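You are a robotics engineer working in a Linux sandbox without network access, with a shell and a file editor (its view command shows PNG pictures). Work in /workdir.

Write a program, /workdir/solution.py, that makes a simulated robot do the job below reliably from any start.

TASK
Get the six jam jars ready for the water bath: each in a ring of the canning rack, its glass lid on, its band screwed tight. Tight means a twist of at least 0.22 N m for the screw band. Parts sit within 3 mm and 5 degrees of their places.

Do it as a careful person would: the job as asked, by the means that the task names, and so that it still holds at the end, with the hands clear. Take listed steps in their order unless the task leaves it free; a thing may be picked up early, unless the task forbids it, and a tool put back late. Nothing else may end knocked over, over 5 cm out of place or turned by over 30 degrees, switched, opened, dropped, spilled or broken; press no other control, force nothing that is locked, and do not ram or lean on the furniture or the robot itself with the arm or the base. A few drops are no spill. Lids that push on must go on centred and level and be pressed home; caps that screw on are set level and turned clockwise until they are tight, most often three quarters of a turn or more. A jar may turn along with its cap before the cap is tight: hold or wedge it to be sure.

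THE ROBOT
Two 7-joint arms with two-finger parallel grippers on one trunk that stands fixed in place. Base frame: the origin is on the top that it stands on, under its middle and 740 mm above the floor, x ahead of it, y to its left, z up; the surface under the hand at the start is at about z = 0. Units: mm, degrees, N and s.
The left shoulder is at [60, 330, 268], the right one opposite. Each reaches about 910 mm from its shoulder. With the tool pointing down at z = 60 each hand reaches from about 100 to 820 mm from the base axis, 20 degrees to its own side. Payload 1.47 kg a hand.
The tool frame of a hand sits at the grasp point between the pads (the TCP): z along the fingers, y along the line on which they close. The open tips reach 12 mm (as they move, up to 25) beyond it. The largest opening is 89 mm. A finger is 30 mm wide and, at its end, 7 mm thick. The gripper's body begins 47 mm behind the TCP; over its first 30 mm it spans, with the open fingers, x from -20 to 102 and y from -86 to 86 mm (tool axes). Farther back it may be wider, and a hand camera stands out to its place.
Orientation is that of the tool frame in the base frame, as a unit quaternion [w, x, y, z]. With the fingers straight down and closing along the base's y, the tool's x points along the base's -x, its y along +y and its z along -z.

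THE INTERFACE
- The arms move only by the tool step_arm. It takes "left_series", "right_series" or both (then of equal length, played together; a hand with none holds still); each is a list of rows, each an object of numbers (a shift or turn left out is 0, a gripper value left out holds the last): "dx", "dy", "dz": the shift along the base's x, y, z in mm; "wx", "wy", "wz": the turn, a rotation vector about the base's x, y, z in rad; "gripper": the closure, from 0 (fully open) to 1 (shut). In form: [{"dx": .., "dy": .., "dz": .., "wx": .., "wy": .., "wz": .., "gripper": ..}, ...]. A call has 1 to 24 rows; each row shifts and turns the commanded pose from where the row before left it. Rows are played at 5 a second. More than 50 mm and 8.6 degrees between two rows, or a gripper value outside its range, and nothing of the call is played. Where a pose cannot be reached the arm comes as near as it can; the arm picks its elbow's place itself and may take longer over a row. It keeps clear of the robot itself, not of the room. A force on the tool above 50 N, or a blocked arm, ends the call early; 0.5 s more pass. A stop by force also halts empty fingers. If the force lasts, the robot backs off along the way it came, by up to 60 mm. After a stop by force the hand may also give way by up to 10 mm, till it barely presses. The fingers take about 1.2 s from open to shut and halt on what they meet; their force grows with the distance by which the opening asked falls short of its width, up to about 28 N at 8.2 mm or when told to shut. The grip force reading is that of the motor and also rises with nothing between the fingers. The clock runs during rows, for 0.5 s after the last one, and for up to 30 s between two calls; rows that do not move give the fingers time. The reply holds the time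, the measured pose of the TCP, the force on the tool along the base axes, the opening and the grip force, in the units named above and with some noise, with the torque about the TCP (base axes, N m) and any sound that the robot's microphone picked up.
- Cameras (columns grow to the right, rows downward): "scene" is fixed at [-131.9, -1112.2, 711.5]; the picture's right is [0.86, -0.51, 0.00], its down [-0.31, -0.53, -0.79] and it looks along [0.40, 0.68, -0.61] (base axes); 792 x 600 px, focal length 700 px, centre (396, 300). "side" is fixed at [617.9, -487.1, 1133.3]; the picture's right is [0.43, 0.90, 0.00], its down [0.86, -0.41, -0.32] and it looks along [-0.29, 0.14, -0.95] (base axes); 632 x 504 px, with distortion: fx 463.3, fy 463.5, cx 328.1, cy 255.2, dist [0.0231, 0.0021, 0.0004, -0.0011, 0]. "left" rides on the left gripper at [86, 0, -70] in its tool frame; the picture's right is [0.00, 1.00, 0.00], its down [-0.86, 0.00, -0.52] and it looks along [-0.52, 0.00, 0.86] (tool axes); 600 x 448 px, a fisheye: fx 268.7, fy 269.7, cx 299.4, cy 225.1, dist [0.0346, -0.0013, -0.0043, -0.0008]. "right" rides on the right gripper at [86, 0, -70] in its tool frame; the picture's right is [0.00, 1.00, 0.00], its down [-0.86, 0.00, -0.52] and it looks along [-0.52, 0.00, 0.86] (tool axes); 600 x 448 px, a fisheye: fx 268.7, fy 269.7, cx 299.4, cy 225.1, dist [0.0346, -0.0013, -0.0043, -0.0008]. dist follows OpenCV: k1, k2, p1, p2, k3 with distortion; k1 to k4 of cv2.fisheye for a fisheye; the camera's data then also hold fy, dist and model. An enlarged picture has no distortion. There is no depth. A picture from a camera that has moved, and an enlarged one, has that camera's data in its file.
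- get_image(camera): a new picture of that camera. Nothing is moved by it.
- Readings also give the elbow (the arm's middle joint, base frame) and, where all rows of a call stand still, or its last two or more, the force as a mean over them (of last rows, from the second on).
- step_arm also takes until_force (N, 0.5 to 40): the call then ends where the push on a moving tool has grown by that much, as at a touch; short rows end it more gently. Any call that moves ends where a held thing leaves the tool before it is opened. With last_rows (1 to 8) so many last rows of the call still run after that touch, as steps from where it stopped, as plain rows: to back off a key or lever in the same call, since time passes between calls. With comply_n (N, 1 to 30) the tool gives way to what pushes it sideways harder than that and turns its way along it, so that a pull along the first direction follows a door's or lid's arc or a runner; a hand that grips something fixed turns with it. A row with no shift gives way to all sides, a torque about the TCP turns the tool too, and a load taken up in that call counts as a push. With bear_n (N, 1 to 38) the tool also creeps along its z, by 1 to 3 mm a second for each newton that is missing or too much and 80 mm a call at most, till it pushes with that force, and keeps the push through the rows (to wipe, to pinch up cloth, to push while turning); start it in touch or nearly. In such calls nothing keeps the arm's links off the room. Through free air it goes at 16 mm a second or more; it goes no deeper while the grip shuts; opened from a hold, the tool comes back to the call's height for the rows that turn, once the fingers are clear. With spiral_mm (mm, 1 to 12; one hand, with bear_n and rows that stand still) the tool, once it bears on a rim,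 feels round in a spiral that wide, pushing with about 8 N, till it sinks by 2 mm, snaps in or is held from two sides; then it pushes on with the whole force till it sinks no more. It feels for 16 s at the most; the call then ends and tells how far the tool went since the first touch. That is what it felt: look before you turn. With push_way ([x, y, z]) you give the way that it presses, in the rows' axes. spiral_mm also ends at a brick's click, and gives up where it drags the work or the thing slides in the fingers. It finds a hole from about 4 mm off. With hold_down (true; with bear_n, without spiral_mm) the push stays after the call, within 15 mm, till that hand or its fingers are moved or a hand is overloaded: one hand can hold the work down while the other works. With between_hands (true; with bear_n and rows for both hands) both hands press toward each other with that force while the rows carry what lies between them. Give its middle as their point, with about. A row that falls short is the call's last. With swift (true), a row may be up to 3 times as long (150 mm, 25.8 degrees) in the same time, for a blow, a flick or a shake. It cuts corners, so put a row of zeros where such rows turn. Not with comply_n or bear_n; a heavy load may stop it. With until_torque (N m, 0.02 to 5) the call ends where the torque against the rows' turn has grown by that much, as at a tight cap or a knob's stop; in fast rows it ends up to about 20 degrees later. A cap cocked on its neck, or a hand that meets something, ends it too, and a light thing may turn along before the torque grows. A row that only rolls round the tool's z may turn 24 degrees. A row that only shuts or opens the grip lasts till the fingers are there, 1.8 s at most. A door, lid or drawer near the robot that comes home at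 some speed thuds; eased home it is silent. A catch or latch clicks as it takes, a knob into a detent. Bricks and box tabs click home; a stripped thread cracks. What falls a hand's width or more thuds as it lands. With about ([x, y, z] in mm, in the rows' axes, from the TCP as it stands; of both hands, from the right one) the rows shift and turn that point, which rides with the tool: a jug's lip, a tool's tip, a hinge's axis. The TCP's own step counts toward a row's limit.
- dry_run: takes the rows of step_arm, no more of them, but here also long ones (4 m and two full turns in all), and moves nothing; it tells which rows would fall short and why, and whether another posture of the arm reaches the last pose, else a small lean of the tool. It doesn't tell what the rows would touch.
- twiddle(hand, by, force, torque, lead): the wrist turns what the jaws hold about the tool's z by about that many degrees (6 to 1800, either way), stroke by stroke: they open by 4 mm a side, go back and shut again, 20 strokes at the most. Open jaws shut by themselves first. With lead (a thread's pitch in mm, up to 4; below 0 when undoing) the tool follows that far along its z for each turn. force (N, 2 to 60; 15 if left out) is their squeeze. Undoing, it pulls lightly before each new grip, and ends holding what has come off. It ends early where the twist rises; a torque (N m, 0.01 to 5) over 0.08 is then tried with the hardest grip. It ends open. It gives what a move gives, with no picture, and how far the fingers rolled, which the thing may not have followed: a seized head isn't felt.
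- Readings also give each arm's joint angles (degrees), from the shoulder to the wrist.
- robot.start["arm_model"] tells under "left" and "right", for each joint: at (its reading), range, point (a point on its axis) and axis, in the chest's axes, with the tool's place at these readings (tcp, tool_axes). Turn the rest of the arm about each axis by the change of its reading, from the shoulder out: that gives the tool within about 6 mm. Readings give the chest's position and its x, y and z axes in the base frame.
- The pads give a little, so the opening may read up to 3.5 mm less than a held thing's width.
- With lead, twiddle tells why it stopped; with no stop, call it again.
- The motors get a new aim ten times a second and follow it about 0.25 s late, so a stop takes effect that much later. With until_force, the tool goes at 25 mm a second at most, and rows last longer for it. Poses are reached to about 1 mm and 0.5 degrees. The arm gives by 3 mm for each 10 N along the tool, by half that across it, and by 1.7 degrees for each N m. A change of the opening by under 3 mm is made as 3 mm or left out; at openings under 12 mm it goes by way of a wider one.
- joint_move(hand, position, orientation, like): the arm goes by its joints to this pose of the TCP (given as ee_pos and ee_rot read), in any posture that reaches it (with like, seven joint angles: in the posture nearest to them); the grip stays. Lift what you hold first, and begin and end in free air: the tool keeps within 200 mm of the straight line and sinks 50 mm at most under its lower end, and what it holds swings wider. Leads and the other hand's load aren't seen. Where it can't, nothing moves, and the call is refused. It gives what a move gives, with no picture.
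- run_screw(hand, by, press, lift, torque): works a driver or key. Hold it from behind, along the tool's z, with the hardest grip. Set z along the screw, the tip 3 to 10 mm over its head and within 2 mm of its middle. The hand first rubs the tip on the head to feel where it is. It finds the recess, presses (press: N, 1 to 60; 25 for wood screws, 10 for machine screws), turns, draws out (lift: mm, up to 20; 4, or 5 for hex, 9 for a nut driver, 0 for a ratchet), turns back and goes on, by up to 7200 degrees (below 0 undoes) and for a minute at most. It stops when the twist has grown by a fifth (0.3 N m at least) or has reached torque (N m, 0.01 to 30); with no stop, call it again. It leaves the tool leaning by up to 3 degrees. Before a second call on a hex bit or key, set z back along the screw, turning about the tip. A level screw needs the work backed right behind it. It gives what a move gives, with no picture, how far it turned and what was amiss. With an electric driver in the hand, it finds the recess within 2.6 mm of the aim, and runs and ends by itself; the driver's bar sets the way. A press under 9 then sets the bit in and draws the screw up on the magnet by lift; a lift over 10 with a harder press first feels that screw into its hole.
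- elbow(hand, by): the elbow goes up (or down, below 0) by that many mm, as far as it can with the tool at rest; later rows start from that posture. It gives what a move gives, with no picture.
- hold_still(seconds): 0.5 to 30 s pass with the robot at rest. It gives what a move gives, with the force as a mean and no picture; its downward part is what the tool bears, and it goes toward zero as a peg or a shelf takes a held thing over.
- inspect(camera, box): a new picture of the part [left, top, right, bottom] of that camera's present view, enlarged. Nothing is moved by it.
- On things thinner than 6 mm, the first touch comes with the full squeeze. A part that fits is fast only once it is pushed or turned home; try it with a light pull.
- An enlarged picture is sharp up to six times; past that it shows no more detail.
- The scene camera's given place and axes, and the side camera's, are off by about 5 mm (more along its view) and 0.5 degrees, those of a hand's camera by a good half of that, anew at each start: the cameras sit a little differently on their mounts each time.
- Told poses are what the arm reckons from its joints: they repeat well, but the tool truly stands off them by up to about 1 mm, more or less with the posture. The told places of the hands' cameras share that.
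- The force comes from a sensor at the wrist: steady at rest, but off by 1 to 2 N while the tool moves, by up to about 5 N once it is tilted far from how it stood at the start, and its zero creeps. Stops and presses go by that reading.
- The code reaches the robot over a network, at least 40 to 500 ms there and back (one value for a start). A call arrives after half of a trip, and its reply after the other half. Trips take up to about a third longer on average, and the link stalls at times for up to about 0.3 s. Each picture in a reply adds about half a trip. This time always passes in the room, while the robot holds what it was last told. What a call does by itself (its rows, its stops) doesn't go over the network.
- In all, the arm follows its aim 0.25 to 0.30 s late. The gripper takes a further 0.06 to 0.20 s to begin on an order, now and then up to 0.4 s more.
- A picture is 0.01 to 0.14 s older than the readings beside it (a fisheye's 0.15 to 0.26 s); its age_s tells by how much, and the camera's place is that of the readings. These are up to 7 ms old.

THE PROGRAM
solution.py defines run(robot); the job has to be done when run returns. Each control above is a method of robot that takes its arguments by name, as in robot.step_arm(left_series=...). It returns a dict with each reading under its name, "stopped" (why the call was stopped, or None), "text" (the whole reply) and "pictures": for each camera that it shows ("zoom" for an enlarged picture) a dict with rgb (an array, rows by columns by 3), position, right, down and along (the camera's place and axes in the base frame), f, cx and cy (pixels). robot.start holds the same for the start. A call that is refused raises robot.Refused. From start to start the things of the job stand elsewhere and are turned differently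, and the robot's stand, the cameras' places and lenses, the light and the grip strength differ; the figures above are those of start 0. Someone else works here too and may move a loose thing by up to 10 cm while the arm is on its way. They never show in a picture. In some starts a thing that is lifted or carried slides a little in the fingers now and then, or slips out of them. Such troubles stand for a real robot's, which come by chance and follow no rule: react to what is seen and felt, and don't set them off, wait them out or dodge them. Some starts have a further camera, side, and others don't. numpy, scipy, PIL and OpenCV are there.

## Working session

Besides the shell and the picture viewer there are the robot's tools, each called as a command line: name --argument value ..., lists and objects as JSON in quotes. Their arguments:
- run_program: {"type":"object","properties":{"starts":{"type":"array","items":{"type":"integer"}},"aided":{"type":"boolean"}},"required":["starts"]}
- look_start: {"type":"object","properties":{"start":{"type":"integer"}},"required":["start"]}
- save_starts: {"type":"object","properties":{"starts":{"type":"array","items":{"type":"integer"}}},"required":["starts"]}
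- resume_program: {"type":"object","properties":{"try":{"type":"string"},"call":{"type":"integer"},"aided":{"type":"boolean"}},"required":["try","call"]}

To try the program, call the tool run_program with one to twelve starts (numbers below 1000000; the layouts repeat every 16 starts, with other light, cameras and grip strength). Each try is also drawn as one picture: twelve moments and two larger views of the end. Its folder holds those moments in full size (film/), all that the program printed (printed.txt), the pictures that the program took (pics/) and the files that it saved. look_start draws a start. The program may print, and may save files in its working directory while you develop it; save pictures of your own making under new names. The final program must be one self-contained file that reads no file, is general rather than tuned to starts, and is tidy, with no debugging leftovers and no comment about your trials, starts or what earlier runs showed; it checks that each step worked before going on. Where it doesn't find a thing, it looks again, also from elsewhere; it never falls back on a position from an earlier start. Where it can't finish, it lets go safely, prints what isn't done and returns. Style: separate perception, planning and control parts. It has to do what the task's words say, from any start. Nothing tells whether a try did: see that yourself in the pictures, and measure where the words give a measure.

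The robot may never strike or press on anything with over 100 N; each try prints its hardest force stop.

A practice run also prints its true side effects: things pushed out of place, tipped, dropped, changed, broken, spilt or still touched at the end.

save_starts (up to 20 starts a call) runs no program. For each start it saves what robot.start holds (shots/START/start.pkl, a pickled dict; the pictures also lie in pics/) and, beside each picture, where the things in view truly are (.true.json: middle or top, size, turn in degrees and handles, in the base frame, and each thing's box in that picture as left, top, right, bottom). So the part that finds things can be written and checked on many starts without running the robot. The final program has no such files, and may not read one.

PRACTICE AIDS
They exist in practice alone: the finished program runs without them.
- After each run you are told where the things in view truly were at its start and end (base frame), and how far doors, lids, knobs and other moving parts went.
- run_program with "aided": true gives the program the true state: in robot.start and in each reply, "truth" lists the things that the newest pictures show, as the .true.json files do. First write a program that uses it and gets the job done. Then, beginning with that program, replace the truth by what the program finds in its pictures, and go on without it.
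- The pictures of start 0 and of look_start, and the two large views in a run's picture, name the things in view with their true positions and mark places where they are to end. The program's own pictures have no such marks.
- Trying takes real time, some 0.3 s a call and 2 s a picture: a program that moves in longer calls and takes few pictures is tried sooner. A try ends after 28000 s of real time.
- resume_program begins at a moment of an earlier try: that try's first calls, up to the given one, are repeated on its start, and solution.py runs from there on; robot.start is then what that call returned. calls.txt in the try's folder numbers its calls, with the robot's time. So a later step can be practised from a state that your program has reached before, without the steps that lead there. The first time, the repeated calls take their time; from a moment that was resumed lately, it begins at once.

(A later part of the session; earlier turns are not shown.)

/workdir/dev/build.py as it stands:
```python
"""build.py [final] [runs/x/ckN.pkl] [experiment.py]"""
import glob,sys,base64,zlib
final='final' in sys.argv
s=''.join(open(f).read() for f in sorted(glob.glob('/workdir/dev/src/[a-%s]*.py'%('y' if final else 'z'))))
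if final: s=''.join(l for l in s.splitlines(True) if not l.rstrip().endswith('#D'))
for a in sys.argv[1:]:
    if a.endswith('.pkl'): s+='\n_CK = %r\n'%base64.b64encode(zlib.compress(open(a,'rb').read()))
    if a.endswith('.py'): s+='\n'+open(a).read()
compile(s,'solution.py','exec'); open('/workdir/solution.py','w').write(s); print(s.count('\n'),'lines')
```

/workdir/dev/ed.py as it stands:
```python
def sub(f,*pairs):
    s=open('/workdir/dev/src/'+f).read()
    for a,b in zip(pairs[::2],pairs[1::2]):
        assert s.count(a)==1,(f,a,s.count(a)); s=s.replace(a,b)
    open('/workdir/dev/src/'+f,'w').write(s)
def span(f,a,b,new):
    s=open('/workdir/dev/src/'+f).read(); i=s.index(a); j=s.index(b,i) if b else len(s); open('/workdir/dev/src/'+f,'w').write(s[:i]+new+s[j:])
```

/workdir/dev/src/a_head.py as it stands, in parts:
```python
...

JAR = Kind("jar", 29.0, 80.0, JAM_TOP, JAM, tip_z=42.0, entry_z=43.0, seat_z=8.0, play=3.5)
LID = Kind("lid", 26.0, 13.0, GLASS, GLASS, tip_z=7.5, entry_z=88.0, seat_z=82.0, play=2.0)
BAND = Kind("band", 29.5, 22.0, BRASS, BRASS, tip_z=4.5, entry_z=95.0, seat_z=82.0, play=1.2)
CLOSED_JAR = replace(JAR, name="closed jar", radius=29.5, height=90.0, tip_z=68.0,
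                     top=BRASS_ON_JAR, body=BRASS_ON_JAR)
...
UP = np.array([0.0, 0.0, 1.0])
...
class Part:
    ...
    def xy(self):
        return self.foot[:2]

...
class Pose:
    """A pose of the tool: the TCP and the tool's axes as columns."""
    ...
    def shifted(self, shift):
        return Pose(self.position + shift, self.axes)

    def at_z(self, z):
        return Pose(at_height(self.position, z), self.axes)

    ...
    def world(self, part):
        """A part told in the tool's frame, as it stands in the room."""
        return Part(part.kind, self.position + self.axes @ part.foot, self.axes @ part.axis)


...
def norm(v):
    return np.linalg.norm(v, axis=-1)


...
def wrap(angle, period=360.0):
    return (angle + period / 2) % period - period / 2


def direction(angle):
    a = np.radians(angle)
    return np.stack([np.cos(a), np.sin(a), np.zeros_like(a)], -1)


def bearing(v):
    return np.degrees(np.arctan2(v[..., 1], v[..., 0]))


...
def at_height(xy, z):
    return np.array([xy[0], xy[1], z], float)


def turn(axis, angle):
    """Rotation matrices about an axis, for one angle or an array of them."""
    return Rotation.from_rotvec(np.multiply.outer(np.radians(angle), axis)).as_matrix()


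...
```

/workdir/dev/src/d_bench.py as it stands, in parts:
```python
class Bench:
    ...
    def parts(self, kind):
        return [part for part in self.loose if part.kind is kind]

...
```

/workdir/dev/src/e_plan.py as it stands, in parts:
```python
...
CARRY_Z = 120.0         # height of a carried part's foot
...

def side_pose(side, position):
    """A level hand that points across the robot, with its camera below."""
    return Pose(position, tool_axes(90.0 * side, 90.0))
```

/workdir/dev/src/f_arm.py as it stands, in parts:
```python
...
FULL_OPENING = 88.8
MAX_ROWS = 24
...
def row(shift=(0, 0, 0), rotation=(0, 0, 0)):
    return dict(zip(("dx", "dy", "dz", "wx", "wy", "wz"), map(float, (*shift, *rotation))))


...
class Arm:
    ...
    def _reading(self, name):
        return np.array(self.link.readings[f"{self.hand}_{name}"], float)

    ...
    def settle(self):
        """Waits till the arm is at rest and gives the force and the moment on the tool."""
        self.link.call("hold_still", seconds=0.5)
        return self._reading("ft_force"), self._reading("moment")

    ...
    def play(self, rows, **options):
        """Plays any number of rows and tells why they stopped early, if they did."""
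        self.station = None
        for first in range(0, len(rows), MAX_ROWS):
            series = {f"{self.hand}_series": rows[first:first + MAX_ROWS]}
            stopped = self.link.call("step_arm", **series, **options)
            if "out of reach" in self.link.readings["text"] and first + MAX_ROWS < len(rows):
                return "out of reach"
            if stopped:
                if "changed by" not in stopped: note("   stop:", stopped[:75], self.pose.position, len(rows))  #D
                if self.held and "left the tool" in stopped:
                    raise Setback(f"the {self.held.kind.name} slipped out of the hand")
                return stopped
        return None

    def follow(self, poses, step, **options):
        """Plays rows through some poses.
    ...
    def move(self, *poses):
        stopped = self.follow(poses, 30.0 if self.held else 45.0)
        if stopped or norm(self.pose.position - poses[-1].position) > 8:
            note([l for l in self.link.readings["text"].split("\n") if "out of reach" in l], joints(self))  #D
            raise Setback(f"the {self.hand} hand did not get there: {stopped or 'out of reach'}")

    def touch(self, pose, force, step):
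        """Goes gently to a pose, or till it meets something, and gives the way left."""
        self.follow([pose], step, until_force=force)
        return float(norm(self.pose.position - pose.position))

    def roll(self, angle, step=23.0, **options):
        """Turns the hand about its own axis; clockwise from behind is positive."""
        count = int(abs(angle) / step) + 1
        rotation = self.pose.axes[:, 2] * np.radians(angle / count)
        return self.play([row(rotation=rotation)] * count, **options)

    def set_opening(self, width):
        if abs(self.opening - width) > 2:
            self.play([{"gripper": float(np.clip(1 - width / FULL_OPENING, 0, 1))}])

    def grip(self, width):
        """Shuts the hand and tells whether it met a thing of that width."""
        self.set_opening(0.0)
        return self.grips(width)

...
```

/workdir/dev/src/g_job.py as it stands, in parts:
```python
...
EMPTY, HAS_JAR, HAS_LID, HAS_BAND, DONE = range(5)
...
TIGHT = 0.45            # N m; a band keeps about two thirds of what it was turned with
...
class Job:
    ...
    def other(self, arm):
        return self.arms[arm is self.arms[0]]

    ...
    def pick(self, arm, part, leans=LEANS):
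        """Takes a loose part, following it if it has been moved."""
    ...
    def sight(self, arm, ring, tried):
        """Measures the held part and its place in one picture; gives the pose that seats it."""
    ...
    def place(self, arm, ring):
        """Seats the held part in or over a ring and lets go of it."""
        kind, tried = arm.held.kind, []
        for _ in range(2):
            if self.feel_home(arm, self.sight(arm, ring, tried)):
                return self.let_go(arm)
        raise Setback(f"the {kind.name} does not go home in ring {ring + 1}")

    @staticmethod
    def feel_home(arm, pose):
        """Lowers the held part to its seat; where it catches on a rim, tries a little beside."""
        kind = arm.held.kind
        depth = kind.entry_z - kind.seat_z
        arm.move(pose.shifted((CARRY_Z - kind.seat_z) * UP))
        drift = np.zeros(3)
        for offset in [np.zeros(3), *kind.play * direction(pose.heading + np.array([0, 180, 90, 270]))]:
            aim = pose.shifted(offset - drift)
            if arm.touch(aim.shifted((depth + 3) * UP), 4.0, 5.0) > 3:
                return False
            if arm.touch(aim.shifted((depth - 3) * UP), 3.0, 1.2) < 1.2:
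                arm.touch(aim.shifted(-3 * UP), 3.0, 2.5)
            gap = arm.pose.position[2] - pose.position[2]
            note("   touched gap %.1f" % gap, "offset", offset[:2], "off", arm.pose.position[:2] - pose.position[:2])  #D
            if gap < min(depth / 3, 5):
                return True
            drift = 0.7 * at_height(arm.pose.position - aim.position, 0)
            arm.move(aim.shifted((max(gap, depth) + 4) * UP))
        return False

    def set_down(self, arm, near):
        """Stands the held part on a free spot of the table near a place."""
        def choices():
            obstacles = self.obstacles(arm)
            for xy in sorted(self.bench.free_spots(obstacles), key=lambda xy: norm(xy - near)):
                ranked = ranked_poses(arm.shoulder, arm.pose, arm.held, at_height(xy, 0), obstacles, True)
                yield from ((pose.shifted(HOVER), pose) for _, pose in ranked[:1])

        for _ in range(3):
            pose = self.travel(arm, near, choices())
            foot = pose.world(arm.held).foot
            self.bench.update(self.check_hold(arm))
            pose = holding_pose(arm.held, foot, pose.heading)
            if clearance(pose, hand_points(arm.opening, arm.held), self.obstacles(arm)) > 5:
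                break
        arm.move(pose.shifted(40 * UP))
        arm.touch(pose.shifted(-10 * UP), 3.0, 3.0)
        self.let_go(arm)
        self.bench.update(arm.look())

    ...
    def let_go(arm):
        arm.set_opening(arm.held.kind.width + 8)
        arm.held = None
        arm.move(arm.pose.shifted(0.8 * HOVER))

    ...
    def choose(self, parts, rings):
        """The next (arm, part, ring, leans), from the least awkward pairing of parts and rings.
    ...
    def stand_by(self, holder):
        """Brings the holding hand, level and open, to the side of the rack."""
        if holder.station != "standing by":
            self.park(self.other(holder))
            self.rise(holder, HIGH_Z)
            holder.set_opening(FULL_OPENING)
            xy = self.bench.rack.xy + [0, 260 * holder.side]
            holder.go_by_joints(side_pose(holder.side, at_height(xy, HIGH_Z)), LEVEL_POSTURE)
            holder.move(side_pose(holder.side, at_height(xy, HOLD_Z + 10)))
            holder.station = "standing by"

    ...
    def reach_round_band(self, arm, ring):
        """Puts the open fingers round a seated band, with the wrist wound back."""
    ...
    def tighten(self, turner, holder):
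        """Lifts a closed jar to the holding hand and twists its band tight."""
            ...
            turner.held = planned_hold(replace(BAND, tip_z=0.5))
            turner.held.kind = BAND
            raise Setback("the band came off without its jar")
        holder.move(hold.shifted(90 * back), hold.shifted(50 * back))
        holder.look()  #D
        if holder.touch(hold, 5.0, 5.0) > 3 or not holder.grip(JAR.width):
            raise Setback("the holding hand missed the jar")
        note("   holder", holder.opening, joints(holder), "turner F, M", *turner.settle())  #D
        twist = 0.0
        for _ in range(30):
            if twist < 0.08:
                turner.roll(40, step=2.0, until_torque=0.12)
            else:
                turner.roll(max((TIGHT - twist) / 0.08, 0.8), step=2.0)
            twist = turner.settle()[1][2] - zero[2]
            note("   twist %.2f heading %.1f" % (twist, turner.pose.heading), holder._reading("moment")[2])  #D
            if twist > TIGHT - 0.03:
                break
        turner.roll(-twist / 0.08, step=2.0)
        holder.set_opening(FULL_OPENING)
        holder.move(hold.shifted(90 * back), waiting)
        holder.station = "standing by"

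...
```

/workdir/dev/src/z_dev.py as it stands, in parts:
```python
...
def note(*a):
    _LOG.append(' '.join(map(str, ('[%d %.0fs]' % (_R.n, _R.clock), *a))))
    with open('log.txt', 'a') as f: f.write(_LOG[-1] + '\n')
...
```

View /workdir/dev/m.png

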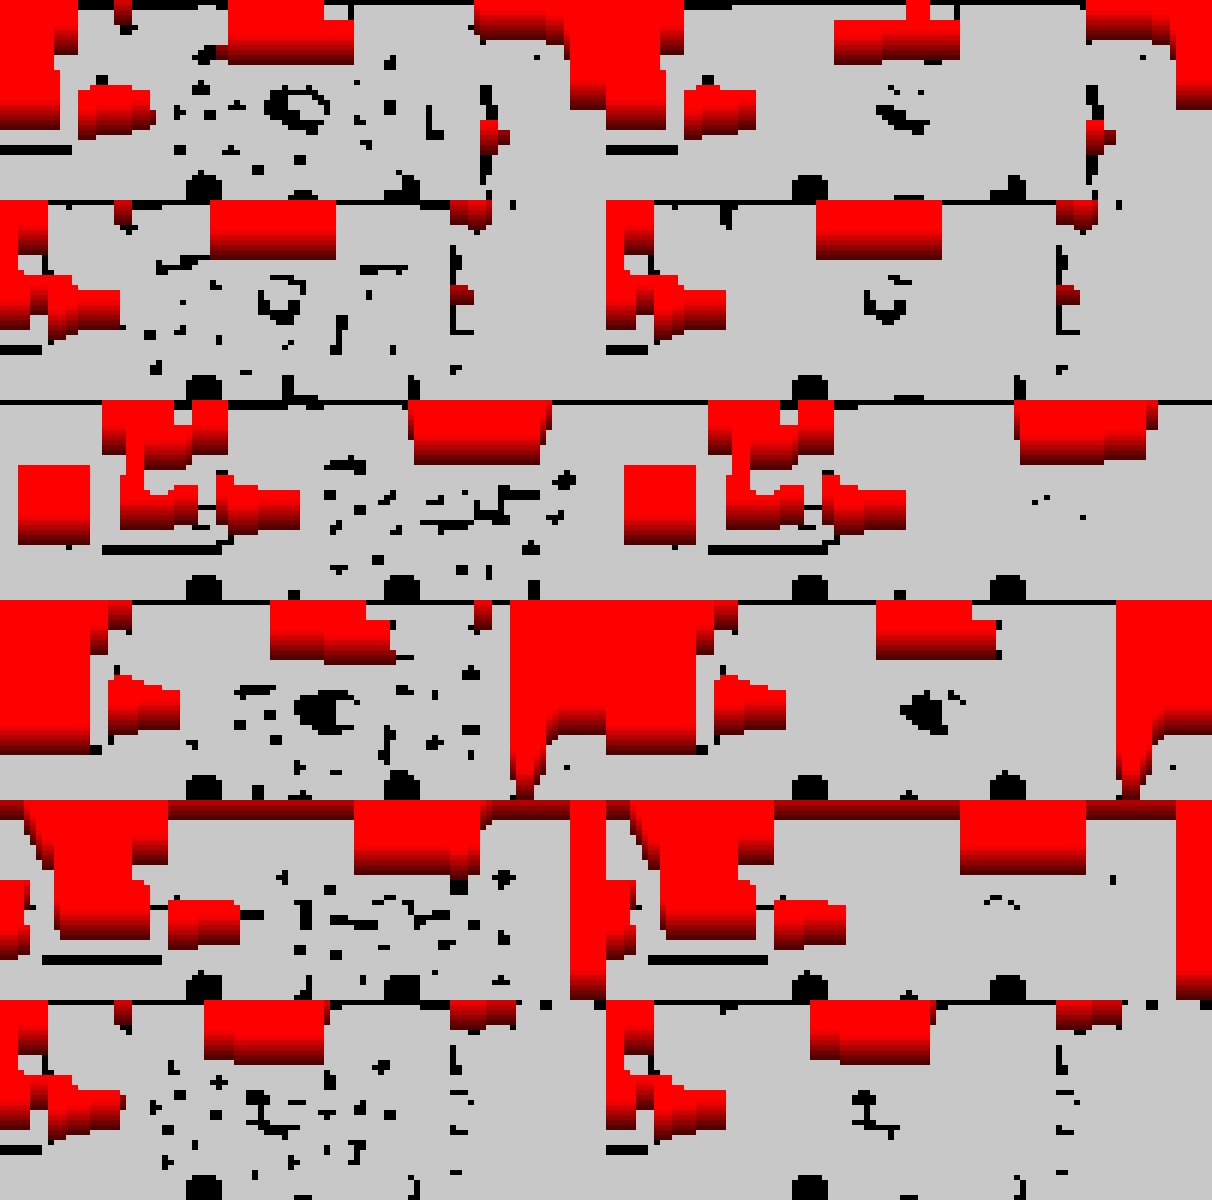

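```bash
cd /workdir && cat > dev/x2.py <<'EOF'
def near(xy, r=20): return [(t['name'][:3], t['centre'], t['yaw'], t['tilt']) for t in _R.truth or [] if norm(np.array(t['centre'][:2]) - xy[:2]) < r]
def f2(v): return np.array2string(np.asarray(v), precision=2)
def probe(arm, pose, offsets):
    kind = arm.held.kind; depth = kind.entry_z - kind.seat_z
    arm.move(pose.shifted((CARRY_Z - kind.seat_z) * UP))
    for size, angle in offsets:
        aim = pose.shifted(size * direction(pose.heading + angle))
        arm.touch(aim.shifted((depth + 3) * UP), 4.0, 5.0)
        F0, M0 = arm.settle()
        arm.touch(aim.shifted(max(depth - 11, 2) * UP), 3.0, 1.2)
        txt = arm.link.readings['stopped']
        out = []
        for i in range(2):
            F, M = arm.settle(); F, M = F - F0, M - M0
            out.append('gap %.1f F %s M %s dir %.0f' % (arm.pose.position[2] - pose.position[2], f2(F @ turn(UP, pose.heading)), f2(M @ turn(UP, pose.heading)), wrap(bearing(np.cross(UP, M)) - pose.heading)))
            if not txt: break
            if i == 0: arm.follow([arm.pose.shifted(-1.0 * UP)], 5)
        note(kind.name, size, angle, 'off', f2((arm.pose.position - pose.position) @ turn(UP, pose.heading)), *out, [t[3] for t in near(pose.position)])
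        if txt and size > 2 and angle == 0: note(txt)
        arm.move(aim.shifted((depth + 5) * UP))
def experiment(job):
    arm, part, ring, leans = job.choose(job.bench.parts(BAND), range(6))
    job.pick(arm, part, leans)
    pose = job.sight(arm, ring, [])
    note(near(pose.position))
    probe(arm, pose, [(0, 0)] + [(s, a) for s in (0.6, 1.2, 2.2) for a in (90, 270, 0, 180)] + [(0, 0)])
    job.place(arm, ring); job.stages[ring] = HAS_BAND
    holder = job.other(arm)
    job.stand_by(holder); job.reach_round_band(arm, ring)
    note(near(arm.pose.position))
    for stroke in range(4):
        if stroke: arm.roll(-300)
        arm.grip(BAND.width); z = arm.pose.position[2]; M0 = arm.settle()[1]
        arm.roll(300, bear_n=8.0); z1 = arm.pose.position[2]; F, M = arm.settle()
        note('stroke %.1f %.1f' % (z, z1), f2(F), f2(M - M0), near(arm.pose.position))
        arm.set_opening(BAND.width + 8)
    job.tighten(arm, holder)
    pose = job.sight(arm, ring, [])
    note(near(pose.position))
    probe(arm, pose, [(0, 0)] + [(s, a) for s in (1.5, 3) for a in (90, 270, 0, 180)] + [(0, 0)])
    pose = job.sight(arm, ring, [])
    note(near(pose.position))
EOF
python3 - <<'EOF'
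import sys; sys.path.insert(0,'/workdir/dev')
from ed import *
span('g_job.py',"        twist = 0.0\n","        turner.roll(-twist / 0.08",'''        turner.roll(100, step=3.0, until_torque=0.15)
        note(turner.link.readings["stopped"])  #D
        for _ in range(12):
            twist = turner.settle()[1][2] - zero[2]
            note("   twist %.2f heading %.1f" % (twist, turner.pose.heading), holder._reading("moment")[2])  #D
            if twist > TIGHT - 0.03:
                break
            turner.roll(np.clip((TIGHT - twist) / 0.15, 0.8, 2.5), step=3.0)
''')
EOF
python3 dev/build.py runs/019_start10/ck353.pkl dev/x2.py
```

```text
1560 lines
```

resume_program --try "runs/019_start10" --call 353 --aided true

```text
start 10: the program ran to its end; ended at 1144 s after 265 calls; force stops 0; side effects: jr jar0 is still touched; jr band2 is still touched; picture: runs/020_start10/film.png
truly, at the start (base frame, mm): canning rack middle [416.0, 81.0, 35.0], turned 179.0 degrees; red jam jar middle [291.0, 398.0, 40.0], turned 51.0 degrees; glass lid middle [393.0, 401.0, 7.0], turned -170.0 degrees; red jam jar middle [139.0, 488.0, 40.0], turned 139.0 degrees; glass lid middle [122.0, 183.0, 7.0], turned -73.0 degrees; red jam jar middle [528.0, 475.0, 40.0], turned -119.0 degrees; glass lid middle [249.0, 284.0, 7.0], turned 152.0 degrees; red jam jar middle [550.0, 384.0, 40.0], turned -167.0 degrees; glass lid middle [213.0, -295.0, 7.0], turned 165.0 degrees; red jam jar middle [463.0, 296.0, 40.0], turned -92.0 degrees; glass lid middle [233.0, 54.0, 7.0], turned 163.0 degrees; red jam jar middle [265.0, 514.0, 40.0], turned -168.0 degrees; glass lid middle [424.0, -215.0, 7.0], turned -115.0 degrees; screw band middle [95.0, 54.0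, 11.0], turned -179.0 degrees; screw band middle [101.0, -108.0, 11.0], turned -111.0 degrees; screw band middle [216.0, -114.0, 11.0], turned 96.0 degrees
truly, at the end (base frame, mm): canning rack middle [416.0, 81.0, 35.0], turned 179.0 degrees; red jam jar middle [377.0, 150.0, 172.0], turned -65.0 degrees; glass lid middle [337.0, 82.0, 89.0], turned -174.0 degrees; red jam jar middle [454.0, 10.0, 48.0], turned 107.0 degrees; glass lid middle [498.0, 78.0, 89.0], turned -76.0 degrees; red jam jar middle [375.0, 13.0, 48.0], turned 164.0 degrees; glass lid middle [459.0, 150.0, 89.0], turned 142.0 degrees; red jam jar middle [498.0, 78.0, 48.0], turned 34.0 degrees; glass lid middle [455.0, 10.0, 89.0], turned -166.0 degrees; red jam jar middle [459.0, 149.0, 48.0], turned 118.0 degrees; glass lid middle [378.0, 150.0, 213.0], turned -178.0 degrees; red jam jar middle [337.0, 82.0, 48.0], turned 177.0 degrees; glass lid middle [376.0, 13.0, 89.0], turned -145.0 degrees; screw band middle [95.0, 54.0, 11.0], turned -179.0 degrees; screw band middle [101.0, -108.0, 11.0], turned -111.0 degrees; screw band middle [377.0, 151.0, 211.0], turned 37.0 degrees
[618 1144s] end [2, 3, 2, 2, 2, 2] real 675
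```

```bash
cd /workdir && cut -c1-420 runs/020_start10/log.txt
```

```text
[358 705s]    pick [ 216.  -114.8] moved 0.4 room 17.9 score 0.99 lean 0 [31, 8, 40, 123, -7, 51, -24]
[365 720s]    held [-0.1  0.3 24.5] slid [-0.   0.3  0. ] turned 0.0 score 0.80 [13, -21, 15, 137, 6, 64, -115]
[365 720s]    rack [ 416.1   79.8] 58.64 0.51
[365 720s]    base (array([ 1.6, -0. ]), '0.87')
[365 720s] [('red', [379.0, 151.0, 48.0], -66.0, 0), ('gla', [379.0, 150.0, 89.0], -178.0, 0), ('scr', [378.0, 151.0, 217.0], 58.0, 0)]
[372 732s] band 0 0 off [-0.23  0.95 12.8 ] gap 12.9 F [-0.04 -0.36 -0.1 ] M [-0.01 -0.01  0.  ] dir -40 gap 12.8 F [-0.14 -0.01  2.7 ] M [-0.04 -0.05 -0.01] dir -40 [0, 0, 0]
[379 743s] band 0.6 90 off [-0.12  0.47  5.6 ] gap 5.7 F [ 0.02 -0.28  0.4 ] M [ 0.02 -0.01  0.  ] dir 76 gap 5.6 F [-0.02 -0.64  2.7 ] M [-0.08 -0.05  0.01] dir -59 [0, 0, 0]
[384 752s] band 0.6 270 off [ 0.16 -0.29  1.3 ] gap 1.3 F [-0.19 -0.23  0.1 ] M [ 0.02 -0.02  0.  ] dir 50 [0, 0, 0]
[389 760s] band 0.6 0 off [ 0.39  0.29  1.4 ] gap 1.4 F [ 0.23 -0.19  0.  ] M [-0.03  0.01 -0.01] dir -112 [0, 0, 1]
[396 770s] band 0.6 180 off [-0.67  0.28 12.6 ] gap 12.7 F [-0.06 -0.08  0.4 ] M [ 0.   -0.01  0.  ] dir 5 gap 12.6 F [-0.08  0.06  2.6 ] M [-0.01 -0.06  0.  ] dir -10 [0, 0, 1]
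[403 779s] band 1.2 90 off [-0.03  1.18 12.8 ] gap 12.9 F [ 0.05  0.22  0.9 ] M [-0.05  0.    0.  ] dir -94 gap 12.8 F [ 0.04  0.36  3.  ] M [-0.13  0.02  0.  ] dir -98 [0, 0, 1]
[410 791s] band 1.2 270 off [ 0.58 -1.18 -0.2 ] gap -0.1 F [ 0.17  0.51 -0.1 ] M [-0.    0.06 -0.01] dir -175 gap -0.2 F [ 0.7   0.06  2.9 ] M [-0.08  0.04  0.  ] dir -118 [0, 0, 0]
[417 802s] band 1.2 0 off [ 0.87 -0.38  5.9 ] gap 6.9 F [-0.22  0.05  0.2 ] M [-0.   -0.04  0.  ] dir -7 gap 5.9 F [-0.12  0.63  1.2 ] M [-0.08 -0.01  0.  ] dir -80 [0, 0, 0]
[424 811s] band 1.2 180 off [-0.9   0.48 12.9 ] gap 12.9 F [ 0.14  0.01  0.6 ] M [-0.02 -0.01  0.02] dir -67 gap 12.9 F [ 0.24 -0.34  3.  ] M [-0.08 -0.05  0.01] dir -59 [0, 0, 0]
[431 821s] band 2.2 90 off [-0.74  2.97 12.9 ] gap 13.0 F [ 0.35  0.1   0.5 ] M [-0.03  0.05  0.  ] dir -149 gap 12.9 F [ 0.05  0.22  2.8 ] M [-0.07  0.05 -0.01] dir -124 [0, 0, 0]
[438 831s] band 2.2 270 off [ 0.08 -2.07 12.6 ] gap 12.7 F [-0.29  0.12  0.2 ] M [-0.01 -0.04  0.  ] dir -14 gap 12.6 F [-0.61  0.52  2.6 ] M [ 0.05 -0.08  0.01] dir 31 [0, 0, 0]
[445 840s] band 2.2 0 off [ 1.77 -0.09 12.8 ] gap 12.9 F [ 0.16 -0.27  0.8 ] M [ 0.02  0.04  0.01] dir 151 gap 12.8 F [ 0.09 -0.21  2.8 ] M [-0.    0.06  0.  ] dir -175 [0, 0, 0]
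[445 840s] stopped in row 5 (left hand): the force on the tool changed by as much as was asked; the commanded pose now lies on the row's line, as far along as the tool got
[452 850s] band 2.2 180 off [-2.99  0.03 12.8 ] gap 12.9 F [ 0.06  0.08  0.3 ] M [-0.04  0.01  0.  ] dir -104 gap 12.8 F [ 0.04  0.36  2.8 ] M [-0.13 -0.03  0.  ] dir -77 [0, 0, 0]
[459 860s] band 0 0 off [-0.12  0.47 11.6 ] gap 13.1 F [-0.01  0.14  0.  ] M [-0.01 -0.01  0.  ] dir -40 gap 11.6 F [ 0.14  0.01  0.1 ] M [ 0.01 -0.01  0.  ] dir 50 [0, 0, 0]
[464 865s]    held [-0.1  0.4 24.5] slid [ 0.   0.1  0. ] turned 0.0 score 0.78 [15, -21, 13, 137, 5, 64, -114]
[464 865s]    rack [ 416.4   79.9] 58.64 0.49
[464 865s]    base (array([ 1.6,  0.2]), '0.89')
[467 872s]    touched gap 12.7 offset [ 0.  0.] off [-0.1 -0.3]
[471 878s]    touched gap 5.6 offset [-0.9 -0.8] off [-0.6 -0.1]
[474 883s]    touched gap 12.8 offset [ 0.9  0.8] off [ 0.6  0.2]
[477 887s]    touched gap 12.8 offset [ 0.8 -0.9] off [ 0.6 -1.1]
[481 893s]    touched gap 5.8 offset [-0.8  0.9] off [ 0.6 -0.1]
[487 903s]    held [-0.1  0.4 24.5] slid [-0.   0.1  0. ] turned 0.0 score 0.91 [-4, -24, 30, 136, 13, 65, 39]
[487 903s]    rack [ 416.3   80.4] 58.61 0.54
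[487 903s]    base (array([ 1.4, -0.2]), '0.89')
[491 913s]    touched gap -0.1 offset [ 0.  0.] off [ 0.4  0.5]
[504 937s]    rack [ 415.9   80.6] 58.68 0.44
[504 937s]    band [ 1.1  0.9  0.2] score 0.98 [-38, -40, 56, 135, 34, 73, 120]
[508 945s] [('red', [379.0, 151.0, 48.0], -63.0, 0), ('gla', [380.0, 151.0, 89.0], -176.0, 0), ('scr', [379.0, 151.0, 93.0], -142.0, 0)]
[512 954s] stroke 102.9 99.5 [-5.3  0.   8.5] [-0.02  0.05  0.03] [('red', [379.0, 151.0, 48.0], -73.0, 0), ('gla', [380.0, 151.0, 89.0], 174.0, 0), ('scr', [379.0, 151.0, 90.0], -82.0, 0)]
[518 969s] stroke 96.5 93.5 [-3.6 -0.2  6.8] [ 0.05 -0.01  0.03] [('red', [379.0, 151.0, 48.0], -121.0, 0), ('gla', [379.0, 151.0, 89.0], 126.0, 0), ('scr', [379.0, 151.0, 87.0], -23.0, 0)]
[524 984s] stroke 90.3 90.1 [-2.8  1.1  6.5] [ 0.03  0.06  0.03] [('red', [379.0, 152.0, 48.0], -60.0, 0), ('gla', [380.0, 151.0, 88.0], -173.0, 0), ('scr', [379.0, 152.0, 87.0], 37.0, 0)]
[530 998s] stroke 86.9 86.9 [-2.2 -0.7  7. ] [-0.03  0.05  0.04] [('red', [380.0, 151.0, 48.0], 0.0, 0), ('gla', [380.0, 152.0, 88.0], -113.0, 0), ('scr', [380.0, 151.0, 87.0], 97.0, 0)]
[538 1012s]    lifted shift 0 weight [ 0.2  0.  -3.7]
[544 1024s]    holder 57.6 [12, 16, 27, 134, 121, 66, 23] turner F, M [ 0.7  0.3 -3.6] [-0.1  0.   0. ]
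[545 1025s]    stop: stopped in row 2 (left hand): the torque grew by the amount asked; the comm [ 379.5  152.   267.4] 34
[545 1025s] stopped in row 2 (left hand): the torque grew by the amount asked; the commanded pose is now the measured one
[546 1026s]    twist -0.23 heading 89.5 0.82
[548 1029s]    twist 0.66 heading 87.5 -0.11
[555 1041s]    held [  0.3   0.3  75.7] slid [-0.   0.1  0. ] turned 0.0 score 0.84 [15, -20, 14, 140, 6, 60, 55]
[555 1041s]    rack [ 416.6   80.5] 58.55 0.49
[555 1041s] [('red', [376.0, 150.0, 173.0], -65.0, 1), ('gla', [377.0, 151.0, 214.0], -178.0, 1), ('scr', [376.0, 151.0, 212.0], 37.0, 1)]
[560 1054s] closed jar 0 0 off [-0.26 -0.62 23.  ] gap 23.0 F [ 0.67  0.54  0.2 ] M [-0.01 -0.03  0.  ] dir -12 [0, 0, 0]
[565 1062s] closed jar 1.5 90 off [  0.17   1.1   23.8 ] gap 23.8 F [ 0.22 -0.02  0.  ] M [ 0.02  0.03  0.  ] dir 149 [0, 0, 0]
[570 1071s] closed jar 1.5 270 off [ 0.35 -1.56 23.3 ] gap 23.3 F [ 0.8   0.57 -0.1 ] M [ 0.04 -0.03 -0.01] dir 59 [0, 0, 0]
[575 1080s] closed jar 1.5 0 off [ 1.55 -0.3  23.8 ] gap 23.8 F [-0.27 -0.07  0.  ] M [ 0.   -0.04  0.  ] dir 3 [0, 0, 0]
[580 1088s] closed jar 1.5 180 off [-1.26 -0.14 23.3 ] gap 23.3 F [ 0.97  0.47  0.3 ] M [ 0.01 -0.04  0.01] dir 14 [0, 0, 0]
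[587 1098s] closed jar 3 90 off [  0.27   2.44  31.7 ] gap 31.7 F [ 0.51 -1.69  2.3 ] M [-0.08  0.01  0.  ] dir -100 gap 31.7 F [ 0.56 -1.61  2.3 ] M [-0.12  0.02  0.  ] dir -101 [0, 0, 0]
[594 1109s] closed jar 3 270 off [ 0.84 -2.89 31.4 ] gap 31.9 F [-0.02 -0.22 -0.3 ] M [ 0.08 -0.01  0.01] dir 83 gap 31.4 F [-0.22  1.4   1.7 ] M [ 0.1  -0.01  0.02] dir 83 [0, 0, 0]
[601 1119s] closed jar 3 0 off [ 2.63 -0.24 29.7 ] gap 30.7 F [-0.79 -0.35 -0.2 ] M [ 0.03  0.03  0.01] dir 135 gap 29.7 F [-0.41 -0.11 -0.2 ] M [ 0.    0.07  0.01] dir 176 [0, 0, 0]
[601 1119s] stopped in row 9 (left hand): the force on the tool changed by as much as was asked; the commanded pose now lies on the row's line, as far along as the tool got
[608 1130s] closed jar 3 180 off [-2.22  0.19 31.8 ] gap 32.3 F [-0.05 -0.09 -0.2 ] M [ 0.    0.02  0.01] dir 176 gap 31.8 F [ 1.12 -0.08  1.3 ] M [-0.01 -0.13  0.01] dir -4 [0, 0, 0]
[613 1138s] closed jar 0 0 off [ 0.1  -0.01 23.2 ] gap 23.2 F [-0.03 -0.45  0.3 ] M [ 0.09 -0.01  0.  ] dir 86 [0, 0, 0]
[618 1144s]    held [  0.3   0.2  75.7] slid [-0.  -0.1 -0. ] turned 0.0 score 0.84 [14, -20, 14, 140, 6, 60, 55]
[618 1144s]    rack [ 416.4   80.6] 58.56 0.49
[618 1144s] [('red', [377.0, 150.0, 172.0], -65.0, 1), ('gla', [378.0, 150.0, 213.0], -178.0, 1), ('scr', [377.0, 151.0, 211.0], 37.0, 1)]
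[618 1144s] end [2, 3, 2, 2, 2, 2] real 675
```

```bash
cd /workdir && cat > dev/x2.py <<'EOF'
def near(xy, r=20): return [(t['name'][:3], t['centre'], t['yaw'], t['tilt']) for t in _R.truth or [] if norm(np.array(t['centre'][:2]) - xy[:2]) < r]
def f2(v): return np.array2string(np.asarray(v), precision=2)
def said(arm): return [l for l in arm.link.readings['text'].split('\n') if not l.startswith(('left_', 'right_', 'chest', 'clock', 'truth'))]
def probe(arm, pose, offsets):
    kind = arm.held.kind; depth = kind.entry_z - kind.seat_z
    arm.move(pose.shifted((CARRY_Z - kind.seat_z) * UP))
    for size, angle in offsets:
        aim = pose.shifted(size * direction(pose.heading + angle))
        arm.touch(aim.shifted((depth + 3) * UP), 4.0, 5.0)
        arm.touch(aim.shifted(max(depth - 14, -1) * UP), 3.0, 1.2)
        note(kind.name, size, angle, 'off', f2((arm.pose.position - pose.position) @ turn(UP, pose.heading)))
        for i in range(3):
            if arm.pose.position[2] - pose.position[2] < 3: break
            arm.play([row()] * 2, bear_n=5.0, spiral_mm=3.0)
            note('  spiral', f2((arm.pose.position - pose.position) @ turn(UP, pose.heading)), arm._reading('ft_force'), [(t[1], t[3]) for t in near(pose.position)], str(said(arm))[:170])
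        arm.move(arm.pose.at_z(pose.position[2] + depth + 5))
def experiment(job):
    arm, part, ring, leans = job.choose(job.bench.parts(BAND), range(6))
    job.pick(arm, part, leans)
    pose = job.sight(arm, ring, [])
    note(near(pose.position))
    probe(arm, pose, [(s, a) for s in (1.2, 2.2) for a in (90, 270, 0, 180)])
    job.place(arm, ring); job.stages[ring] = HAS_BAND
    holder = job.other(arm)
    job.stand_by(holder); job.reach_round_band(arm, ring)
    for stroke in range(3):
        if stroke: arm.roll(-300)
        arm.grip(BAND.width); z = arm.pose.position[2]
        arm.roll(300, bear_n=8.0); z1 = arm.pose.position[2]
        note('stroke %.1f %.1f' % (z, z1), arm._reading('moment')[2], [t[2] for t in near(arm.pose.position)])
        arm.set_opening(BAND.width + 8); arm.move(arm.pose.at_z(z1))
    job.tighten(arm, holder)
    pose = job.sight(arm, ring, [])
    note(near(pose.position))
    probe(arm, pose, [(s, a) for s in (3, 4.5) for a in (90, 0)])
    pose = job.sight(arm, ring, [])
    note(near(pose.position))
def twist_test(turner, holder, zero):
    def show(tag):
        twist = turner.settle()[1][2] - zero[2]
        note(tag, "twist %.2f heading %.1f" % (twist, turner.pose.heading), [t[2] for t in near(turner.pose.position)]); return twist
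    show('start')
    for target in (0.3, 0.5):
        for _ in range(20):
            turner.roll(1.0)
            if show('+') > target: break
        holder.set_opening(70); show('open'); holder.grip(JAR.width); show('shut')
        for _ in range(8):
            turner.roll(-1.0); show('-')
    for _ in range(20):
        turner.roll(1.5)
        if show('+') > 0.5: break
EOF
cp dev/src/g_job.py /tmp/g_job.py; python3 - <<'EOF'
import sys; sys.path.insert(0,'/workdir/dev')
from ed import *
span('g_job.py',"        turner.roll(100, step=3.0","        holder.set_opening(FULL_OPENING)\n        holder.move(hold",'''        twist_test(turner, holder, zero)
''')
EOF
python3 dev/build.py runs/019_start10/ck353.pkl dev/x2.py; cp /tmp/g_job.py dev/src/g_job.py
```

```text
1562 lines
```

resume_program --try "runs/019_start10" --call 353 --aided true

```text
start 10: the program ran to its end; ended at 839 s after 57 calls; force stops 0; side effects: jr band2 is still touched; picture: runs/021_start10/film.png
truly, at the start (base frame, mm): canning rack middle [416.0, 81.0, 35.0], turned 179.0 degrees; red jam jar middle [291.0, 398.0, 40.0], turned 51.0 degrees; glass lid middle [393.0, 401.0, 7.0], turned -170.0 degrees; red jam jar middle [139.0, 488.0, 40.0], turned 139.0 degrees; glass lid middle [122.0, 183.0, 7.0], turned -73.0 degrees; red jam jar middle [528.0, 475.0, 40.0], turned -119.0 degrees; glass lid middle [249.0, 284.0, 7.0], turned 152.0 degrees; red jam jar middle [550.0, 384.0, 40.0], turned -167.0 degrees; glass lid middle [213.0, -295.0, 7.0], turned 165.0 degrees; red jam jar middle [463.0, 296.0, 40.0], turned -92.0 degrees; glass lid middle [233.0, 54.0, 7.0], turned 163.0 degrees; red jam jar middle [265.0, 514.0, 40.0], turned -168.0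 degrees; glass lid middle [424.0, -215.0, 7.0], turned -115.0 degrees; screw band middle [95.0, 54.0, 11.0], turned -179.0 degrees; screw band middle [101.0, -108.0, 11.0], turned -111.0 degrees; screw band middle [216.0, -114.0, 11.0], turned 96.0 degrees
truly, at the end (base frame, mm): canning rack middle [416.0, 81.0, 35.0], turned 179.0 degrees; red jam jar middle [379.0, 150.0, 174.0], turned 24.0 degrees; glass lid middle [336.0, 82.0, 89.0], turned -174.0 degrees; red jam jar middle [454.0, 10.0, 48.0], turned 107.0 degrees; glass lid middle [498.0, 78.0, 89.0], turned -76.0 degrees; red jam jar middle [375.0, 13.0, 48.0], turned 164.0 degrees; glass lid middle [459.0, 150.0, 89.0], turned 142.0 degrees; red jam jar middle [498.0, 78.0, 48.0], turned 35.0 degrees; glass lid middle [455.0, 10.0, 89.0], turned -166.0 degrees; red jam jar middle [458.0, 149.0, 48.0], turned 118.0 degrees; glass lid middle [378.0, 150.0, 214.0], turned -89.0 degrees; red jam jar middle [337.0, 82.0, 48.0], turned 177.0 degrees; glass lid middle [376.0, 12.0, 89.0], turned -145.0 degrees; screw band middle [95.0, 54.0, 11.0], turned -179.0 degrees; screw band middle [101.0, -108.0, 11.0], turned -111.0 degrees; screw band middle [378.0, 150.0, 218.0], turned -61.0 degrees
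Traceback (most recent call last):
  File "solution.py", line 1209, in place
    if self.feel_home(arm, self.sight(arm, ring, tried)):
                           ~~~~~~~~~~^^^^^^^^^^^^^^^^^^
  File "solution.py", line 1203, in sight
    raise Setback(f"the place for the {kind.name} in ring {ring + 1} is not plainly seen")
<run_path>.Setback: the place for the band in ring 2 is not plainly seen
[410 839s] end [2, 2, 2, 2, 2, 2] real 230
```

```bash
cd /workdir && cut -c1-330 runs/021_start10/log.txt | sed 's/\.0,/,/g; s/\.0\]/]/g'
```

```text
[358 706s]    pick [ 216.1 -114.9] moved 0.5 room 17.8 score 0.98 lean 0 [31, 8, 41, 124, -6, 51, -25]
[365 721s]    held [-0.4  0.2 24.9] slid [ 0.   0.2  0. ] turned 0.0 score 0.94 [8, -22, 20, 137, 8, 64, 43]
[365 721s]    rack [ 416.2   80.5] 58.58 0.53
[365 721s]    base (array([ 0.9, -0.7]), '0.91')
[365 721s] [('red', [379, 151, 48], -66, 0), ('gla', [379, 150, 89], -178, 0), ('scr', [378, 150, 218], -142, 0)]
[368 728s] band 1.2 90 off [  0.5   0.7  12.7]
[369 742s]    stop: stopped in row 2 (left hand): it sank and bears again, or is held from two  [ 380.   151.6  106.8] 2
[369 742s]   spiral [ 1.36  0.71 -0.1 ] [-0.6  0.1  0.4] [([379, 152, 48], 0), ([379, 153, 89], 0), ([379, 152, 93], 0)] ["left joints allow a turn about the tool's z of: [220, -130]", 'the left tool went since the first touch: [0.8, 0, 0]', 'stopped in row 2 (left hand): it sank an
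[372 749s] band 1.2 270 off [ 0.23 -0.9   0.  ]
[375 756s] band 1.2 0 off [ 1.21  0.01 -0.3 ]
[378 762s] band 1.2 180 off [-0.74 -0.33  0.  ]
[381 768s] band 2.2 90 off [ 0.08  2.14 -0.2 ]
[384 775s] band 2.2 270 off [ 0.24 -1.44 -0.1 ]
[387 781s] band 2.2 0 off [ 1.97 -0.8   5.7 ]
[388 799s]   spiral [-1.81  0.5  -0.4 ] [ 0.4  0.4  0.1] [([376, 150, 48], 0), ([376, 151, 89], 0), ([376, 150, 93], 0)] ["left joints allow a turn about the tool's z of: [220, -170]", 'the left tool went since the first touch: [-4.1, -0.2, -0.7]']
[391 805s] band 2.2 180 off [-1.59 -0.33  0.  ]
[396 810s]    held [-0.4  0.3 24.9] slid [ 0.  0.  0.] turned 0.0 score 0.94 [8, -22, 19, 137, 8, 64, 43]
[396 810s]    rack [ 416.2   80.6] 58.59 0.51
[396 810s]    base None
[401 821s]    held [-0.4  0.2 24.9] slid [ 0. -0.  0.] turned 0.0 score 0.88 [33, -20, -3, 136, -1, 64, -109]
[401 821s]    rack [ 416.4   79.8] 58.63 0.47
[401 821s]    base None
[405 828s]    held [-0.4  0.4 24.9] slid [ 0.   0.2 -0. ] turned 0.0 score 0.95 [21, -21, 8, 137, 3, 63, -33]
[405 828s]    rack [ 416.5   80. ] 58.62 0.5
[405 828s]    base None
[410 839s]    held [-0.4  0.3 24.9] slid [ 0.  -0.1 -0. ] turned 0.0 score 0.75 [-5, -24, 31, 136, 13, 65, 118]
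[410 839s]    rack [ 416.    80.6] 58.63 0.31
[410 839s]    base None
[410 839s] end [2, 2, 2, 2, 2, 2] real 230
```

```bash
cd /workdir && python3 - <<'EOF'
import sys; sys.path.insert(0,'/workdir/dev')
from ed import *
sub('a_head.py','seat_z=8.0, play=3.5','seat_z=8.0, play=1.8','seat_z=82.0, play=2.0','seat_z=82.0, play=1.2','seat_z=82.0, play=1.2)\nCLOSED','seat_z=82.0, play=0.7)\nCLOSED')
sub('f_arm.py','''        """Goes gently to a pose, or till it meets something, and gives the way left."""
        self.follow([pose], step, until_force=force)
        return float(norm(self.pose.position - pose.position))
''','''        """Goes gently to a pose, or till it meets something, and gives the way then left."""
        self.follow([pose], step, until_force=force)
        return float(norm(self.aim - pose.position))
''',
'''            if "out of reach" in self.link.readings["text"] and first + MAX_ROWS < len(rows):
                return "out of reach"
''','''            if not stopped and "out of reach" in self.link.readings["text"]:
                stopped = "out of reach"
''',
'''        if stopped or norm(self.pose.position - poses[-1].position) > 8:
''','''        if stopped not in (None, "out of reach") or norm(self.pose.position - poses[-1].position) > 8:
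''',
'''        return self._reading("ft_force"), self._reading("moment")''','''        return np.array([self._reading("ft_force"), self._reading("moment")])''')
span('g_job.py',"    @staticmethod\n    def feel_home","    def set_down",'''    @staticmethod
    def feel_home(arm, pose):
        """Lowers the held part to its seat; where it catches on a rim, feels which way to go."""
        kind, seat_z = arm.held.kind, pose.position[2]
        depth = kind.entry_z - kind.seat_z
        arm.move(pose.shifted((CARRY_Z - kind.seat_z) * UP))
        if arm.touch(pose.shifted((depth + 3) * UP), 4.0, 5.0) > 3:
            return False
        unloaded = arm.settle()
        for _ in range(10):
            arm.touch(pose.shifted(-3 * UP), 3.0, 1.5)
            caught = arm.pose
            gap = caught.position[2] - seat_z
            note("   touched gap %.1f" % gap, caught.position[:2])  #D
            if gap < min(depth / 3, 5):
                return True
            arm.move(caught.shifted(-1.5 * UP))
            way = way_off_rim(arm.pose, arm.held, *(arm.settle() - unloaded))
            pose = Pose(caught.position + kind.play * way, pose.axes).at_z(seat_z)
            arm.move(pose.shifted((gap + 2.5) * UP))
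        return False

''')
sub('e_plan.py','def side_pose(','''def way_off_rim(pose, held, force, moment):
    """The level way that frees a part which bears on a rim; short if it hardly bears."""
    lever = (pose.world(held).foot - pose.position) / 1000
    contact = np.cross(UP, moment - np.cross(lever, force)) * 1000 / held.kind.radius
    push = at_height(force, 0) + (contact if held.kind is BAND else -contact)
    return push / max(norm(push), 2.5)


def side_pose(''')
s=open('/workdir/dev/x2.py').read()
i=s.index('    arm, part, ring, leans'); j=s.index('    holder = job.other')
s=s[:i]+'''    for angle in (0, 90, 180, 270):
        arm, part, ring, leans = job.choose(job.bench.parts(BAND), [r for r in range(6) if job.stages[r] == HAS_LID])
        job.pick(arm, part, leans)
        pose = job.sight(arm, ring, [])
        note(pose.position, near(pose.position))
        if job.feel_home(arm, pose.shifted(2 * direction(pose.heading + angle))): job.let_go(arm)
        else: job.place(arm, ring)
        job.stages[ring] = HAS_BAND
        if angle == 0: first = arm, ring
    arm, ring = first
'''+s[j:]
i=s.index('    probe(arm, pose, [(s, a) for s in (3'); j=s.index('def twist_test')
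s=s[:i]+'''    for angle in (0, 90, 180, 270):
        note('jar', angle, pose.position, job.feel_home(arm, pose.shifted(5 * direction(pose.heading + angle))), near(pose.position))
        arm.move(arm.pose.shifted(50 * UP))
'''+s[j:]
open('/workdir/dev/x2.py','w').write(s)
EOF
cp dev/src/g_job.py /tmp/g_job.py; python3 - <<'EOF'
import sys; sys.path.insert(0,'/workdir/dev')
from ed import *
span('g_job.py',"        turner.roll(100, step=3.0","        holder.set_opening(FULL_OPENING)\n        holder.move(hold",'''        twist_test(turner, holder, zero)
''')
EOF
python3 dev/build.py runs/019_start10/ck353.pkl dev/x2.py; cp /tmp/g_job.py dev/src/g_job.py
```

```text
1575 lines
```

resume_program --try "runs/019_start10" --call 353 --aided true

```text
start 10: the program ran to its end; ended at 1241 s after 315 calls; force stops 0; side effects: jr jar0 is still touched; jr band2 is still touched; picture: runs/022_start10/film.png
truly, at the start (base frame, mm): canning rack middle [416.0, 81.0, 35.0], turned 179.0 degrees; red jam jar middle [291.0, 398.0, 40.0], turned 51.0 degrees; glass lid middle [393.0, 401.0, 7.0], turned -170.0 degrees; red jam jar middle [139.0, 488.0, 40.0], turned 139.0 degrees; glass lid middle [122.0, 183.0, 7.0], turned -73.0 degrees; red jam jar middle [528.0, 475.0, 40.0], turned -119.0 degrees; glass lid middle [249.0, 284.0, 7.0], turned 152.0 degrees; red jam jar middle [550.0, 384.0, 40.0], turned -167.0 degrees; glass lid middle [213.0, -295.0, 7.0], turned 165.0 degrees; red jam jar middle [463.0, 296.0, 40.0], turned -92.0 degrees; glass lid middle [233.0, 54.0, 7.0], turned 163.0 degrees; red jam jar middle [265.0, 514.0, 40.0], turned -168.0 degrees; glass lid middle [424.0, -215.0, 7.0], turned -115.0 degrees; screw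 band middle [95.0, 54.0, 11.0], turned -179.0 degrees; screw band middle [101.0, -108.0, 11.0], turned -111.0 degrees; screw band middle [216.0, -114.0, 11.0], turned 96.0 degrees
truly, at the end (base frame, mm): canning rack middle [416.0, 81.0, 35.0], turned 179.0 degrees; red jam jar middle [379.0, 149.0, 98.0], turned -126.0 degrees; glass lid middle [337.0, 81.0, 89.0], turned -173.0 degrees; red jam jar middle [454.0, 10.0, 48.0], turned 107.0 degrees; glass lid middle [498.0, 78.0, 89.0], turned -76.0 degrees; red jam jar middle [374.0, 12.0, 48.0], turned 164.0 degrees; glass lid middle [459.0, 151.0, 89.0], turned 141.0 degrees; red jam jar middle [497.0, 78.0, 48.0], turned 35.0 degrees; glass lid middle [455.0, 10.0, 89.0], turned -166.0 degrees; red jam jar middle [459.0, 150.0, 48.0], turned 118.0 degrees; glass lid middle [378.0, 150.0, 139.0], turned 121.0 degrees; red jam jar middle [337.0, 82.0, 48.0], turned 177.0 degrees; glass lid middle [374.0, 12.0, 89.0], turned -144.0 degrees; screw band middle [95.0, 54.0, 11.0], turned -179.0 degrees; screw band middle [459.0, 150.0, 93.0], turned -91.0 degrees; screw band middle [379.0, 149.0, 137.0], turned -22.0 degrees
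[668 1241s] end [3, 3, 3, 3, 2, 2] real 787
```

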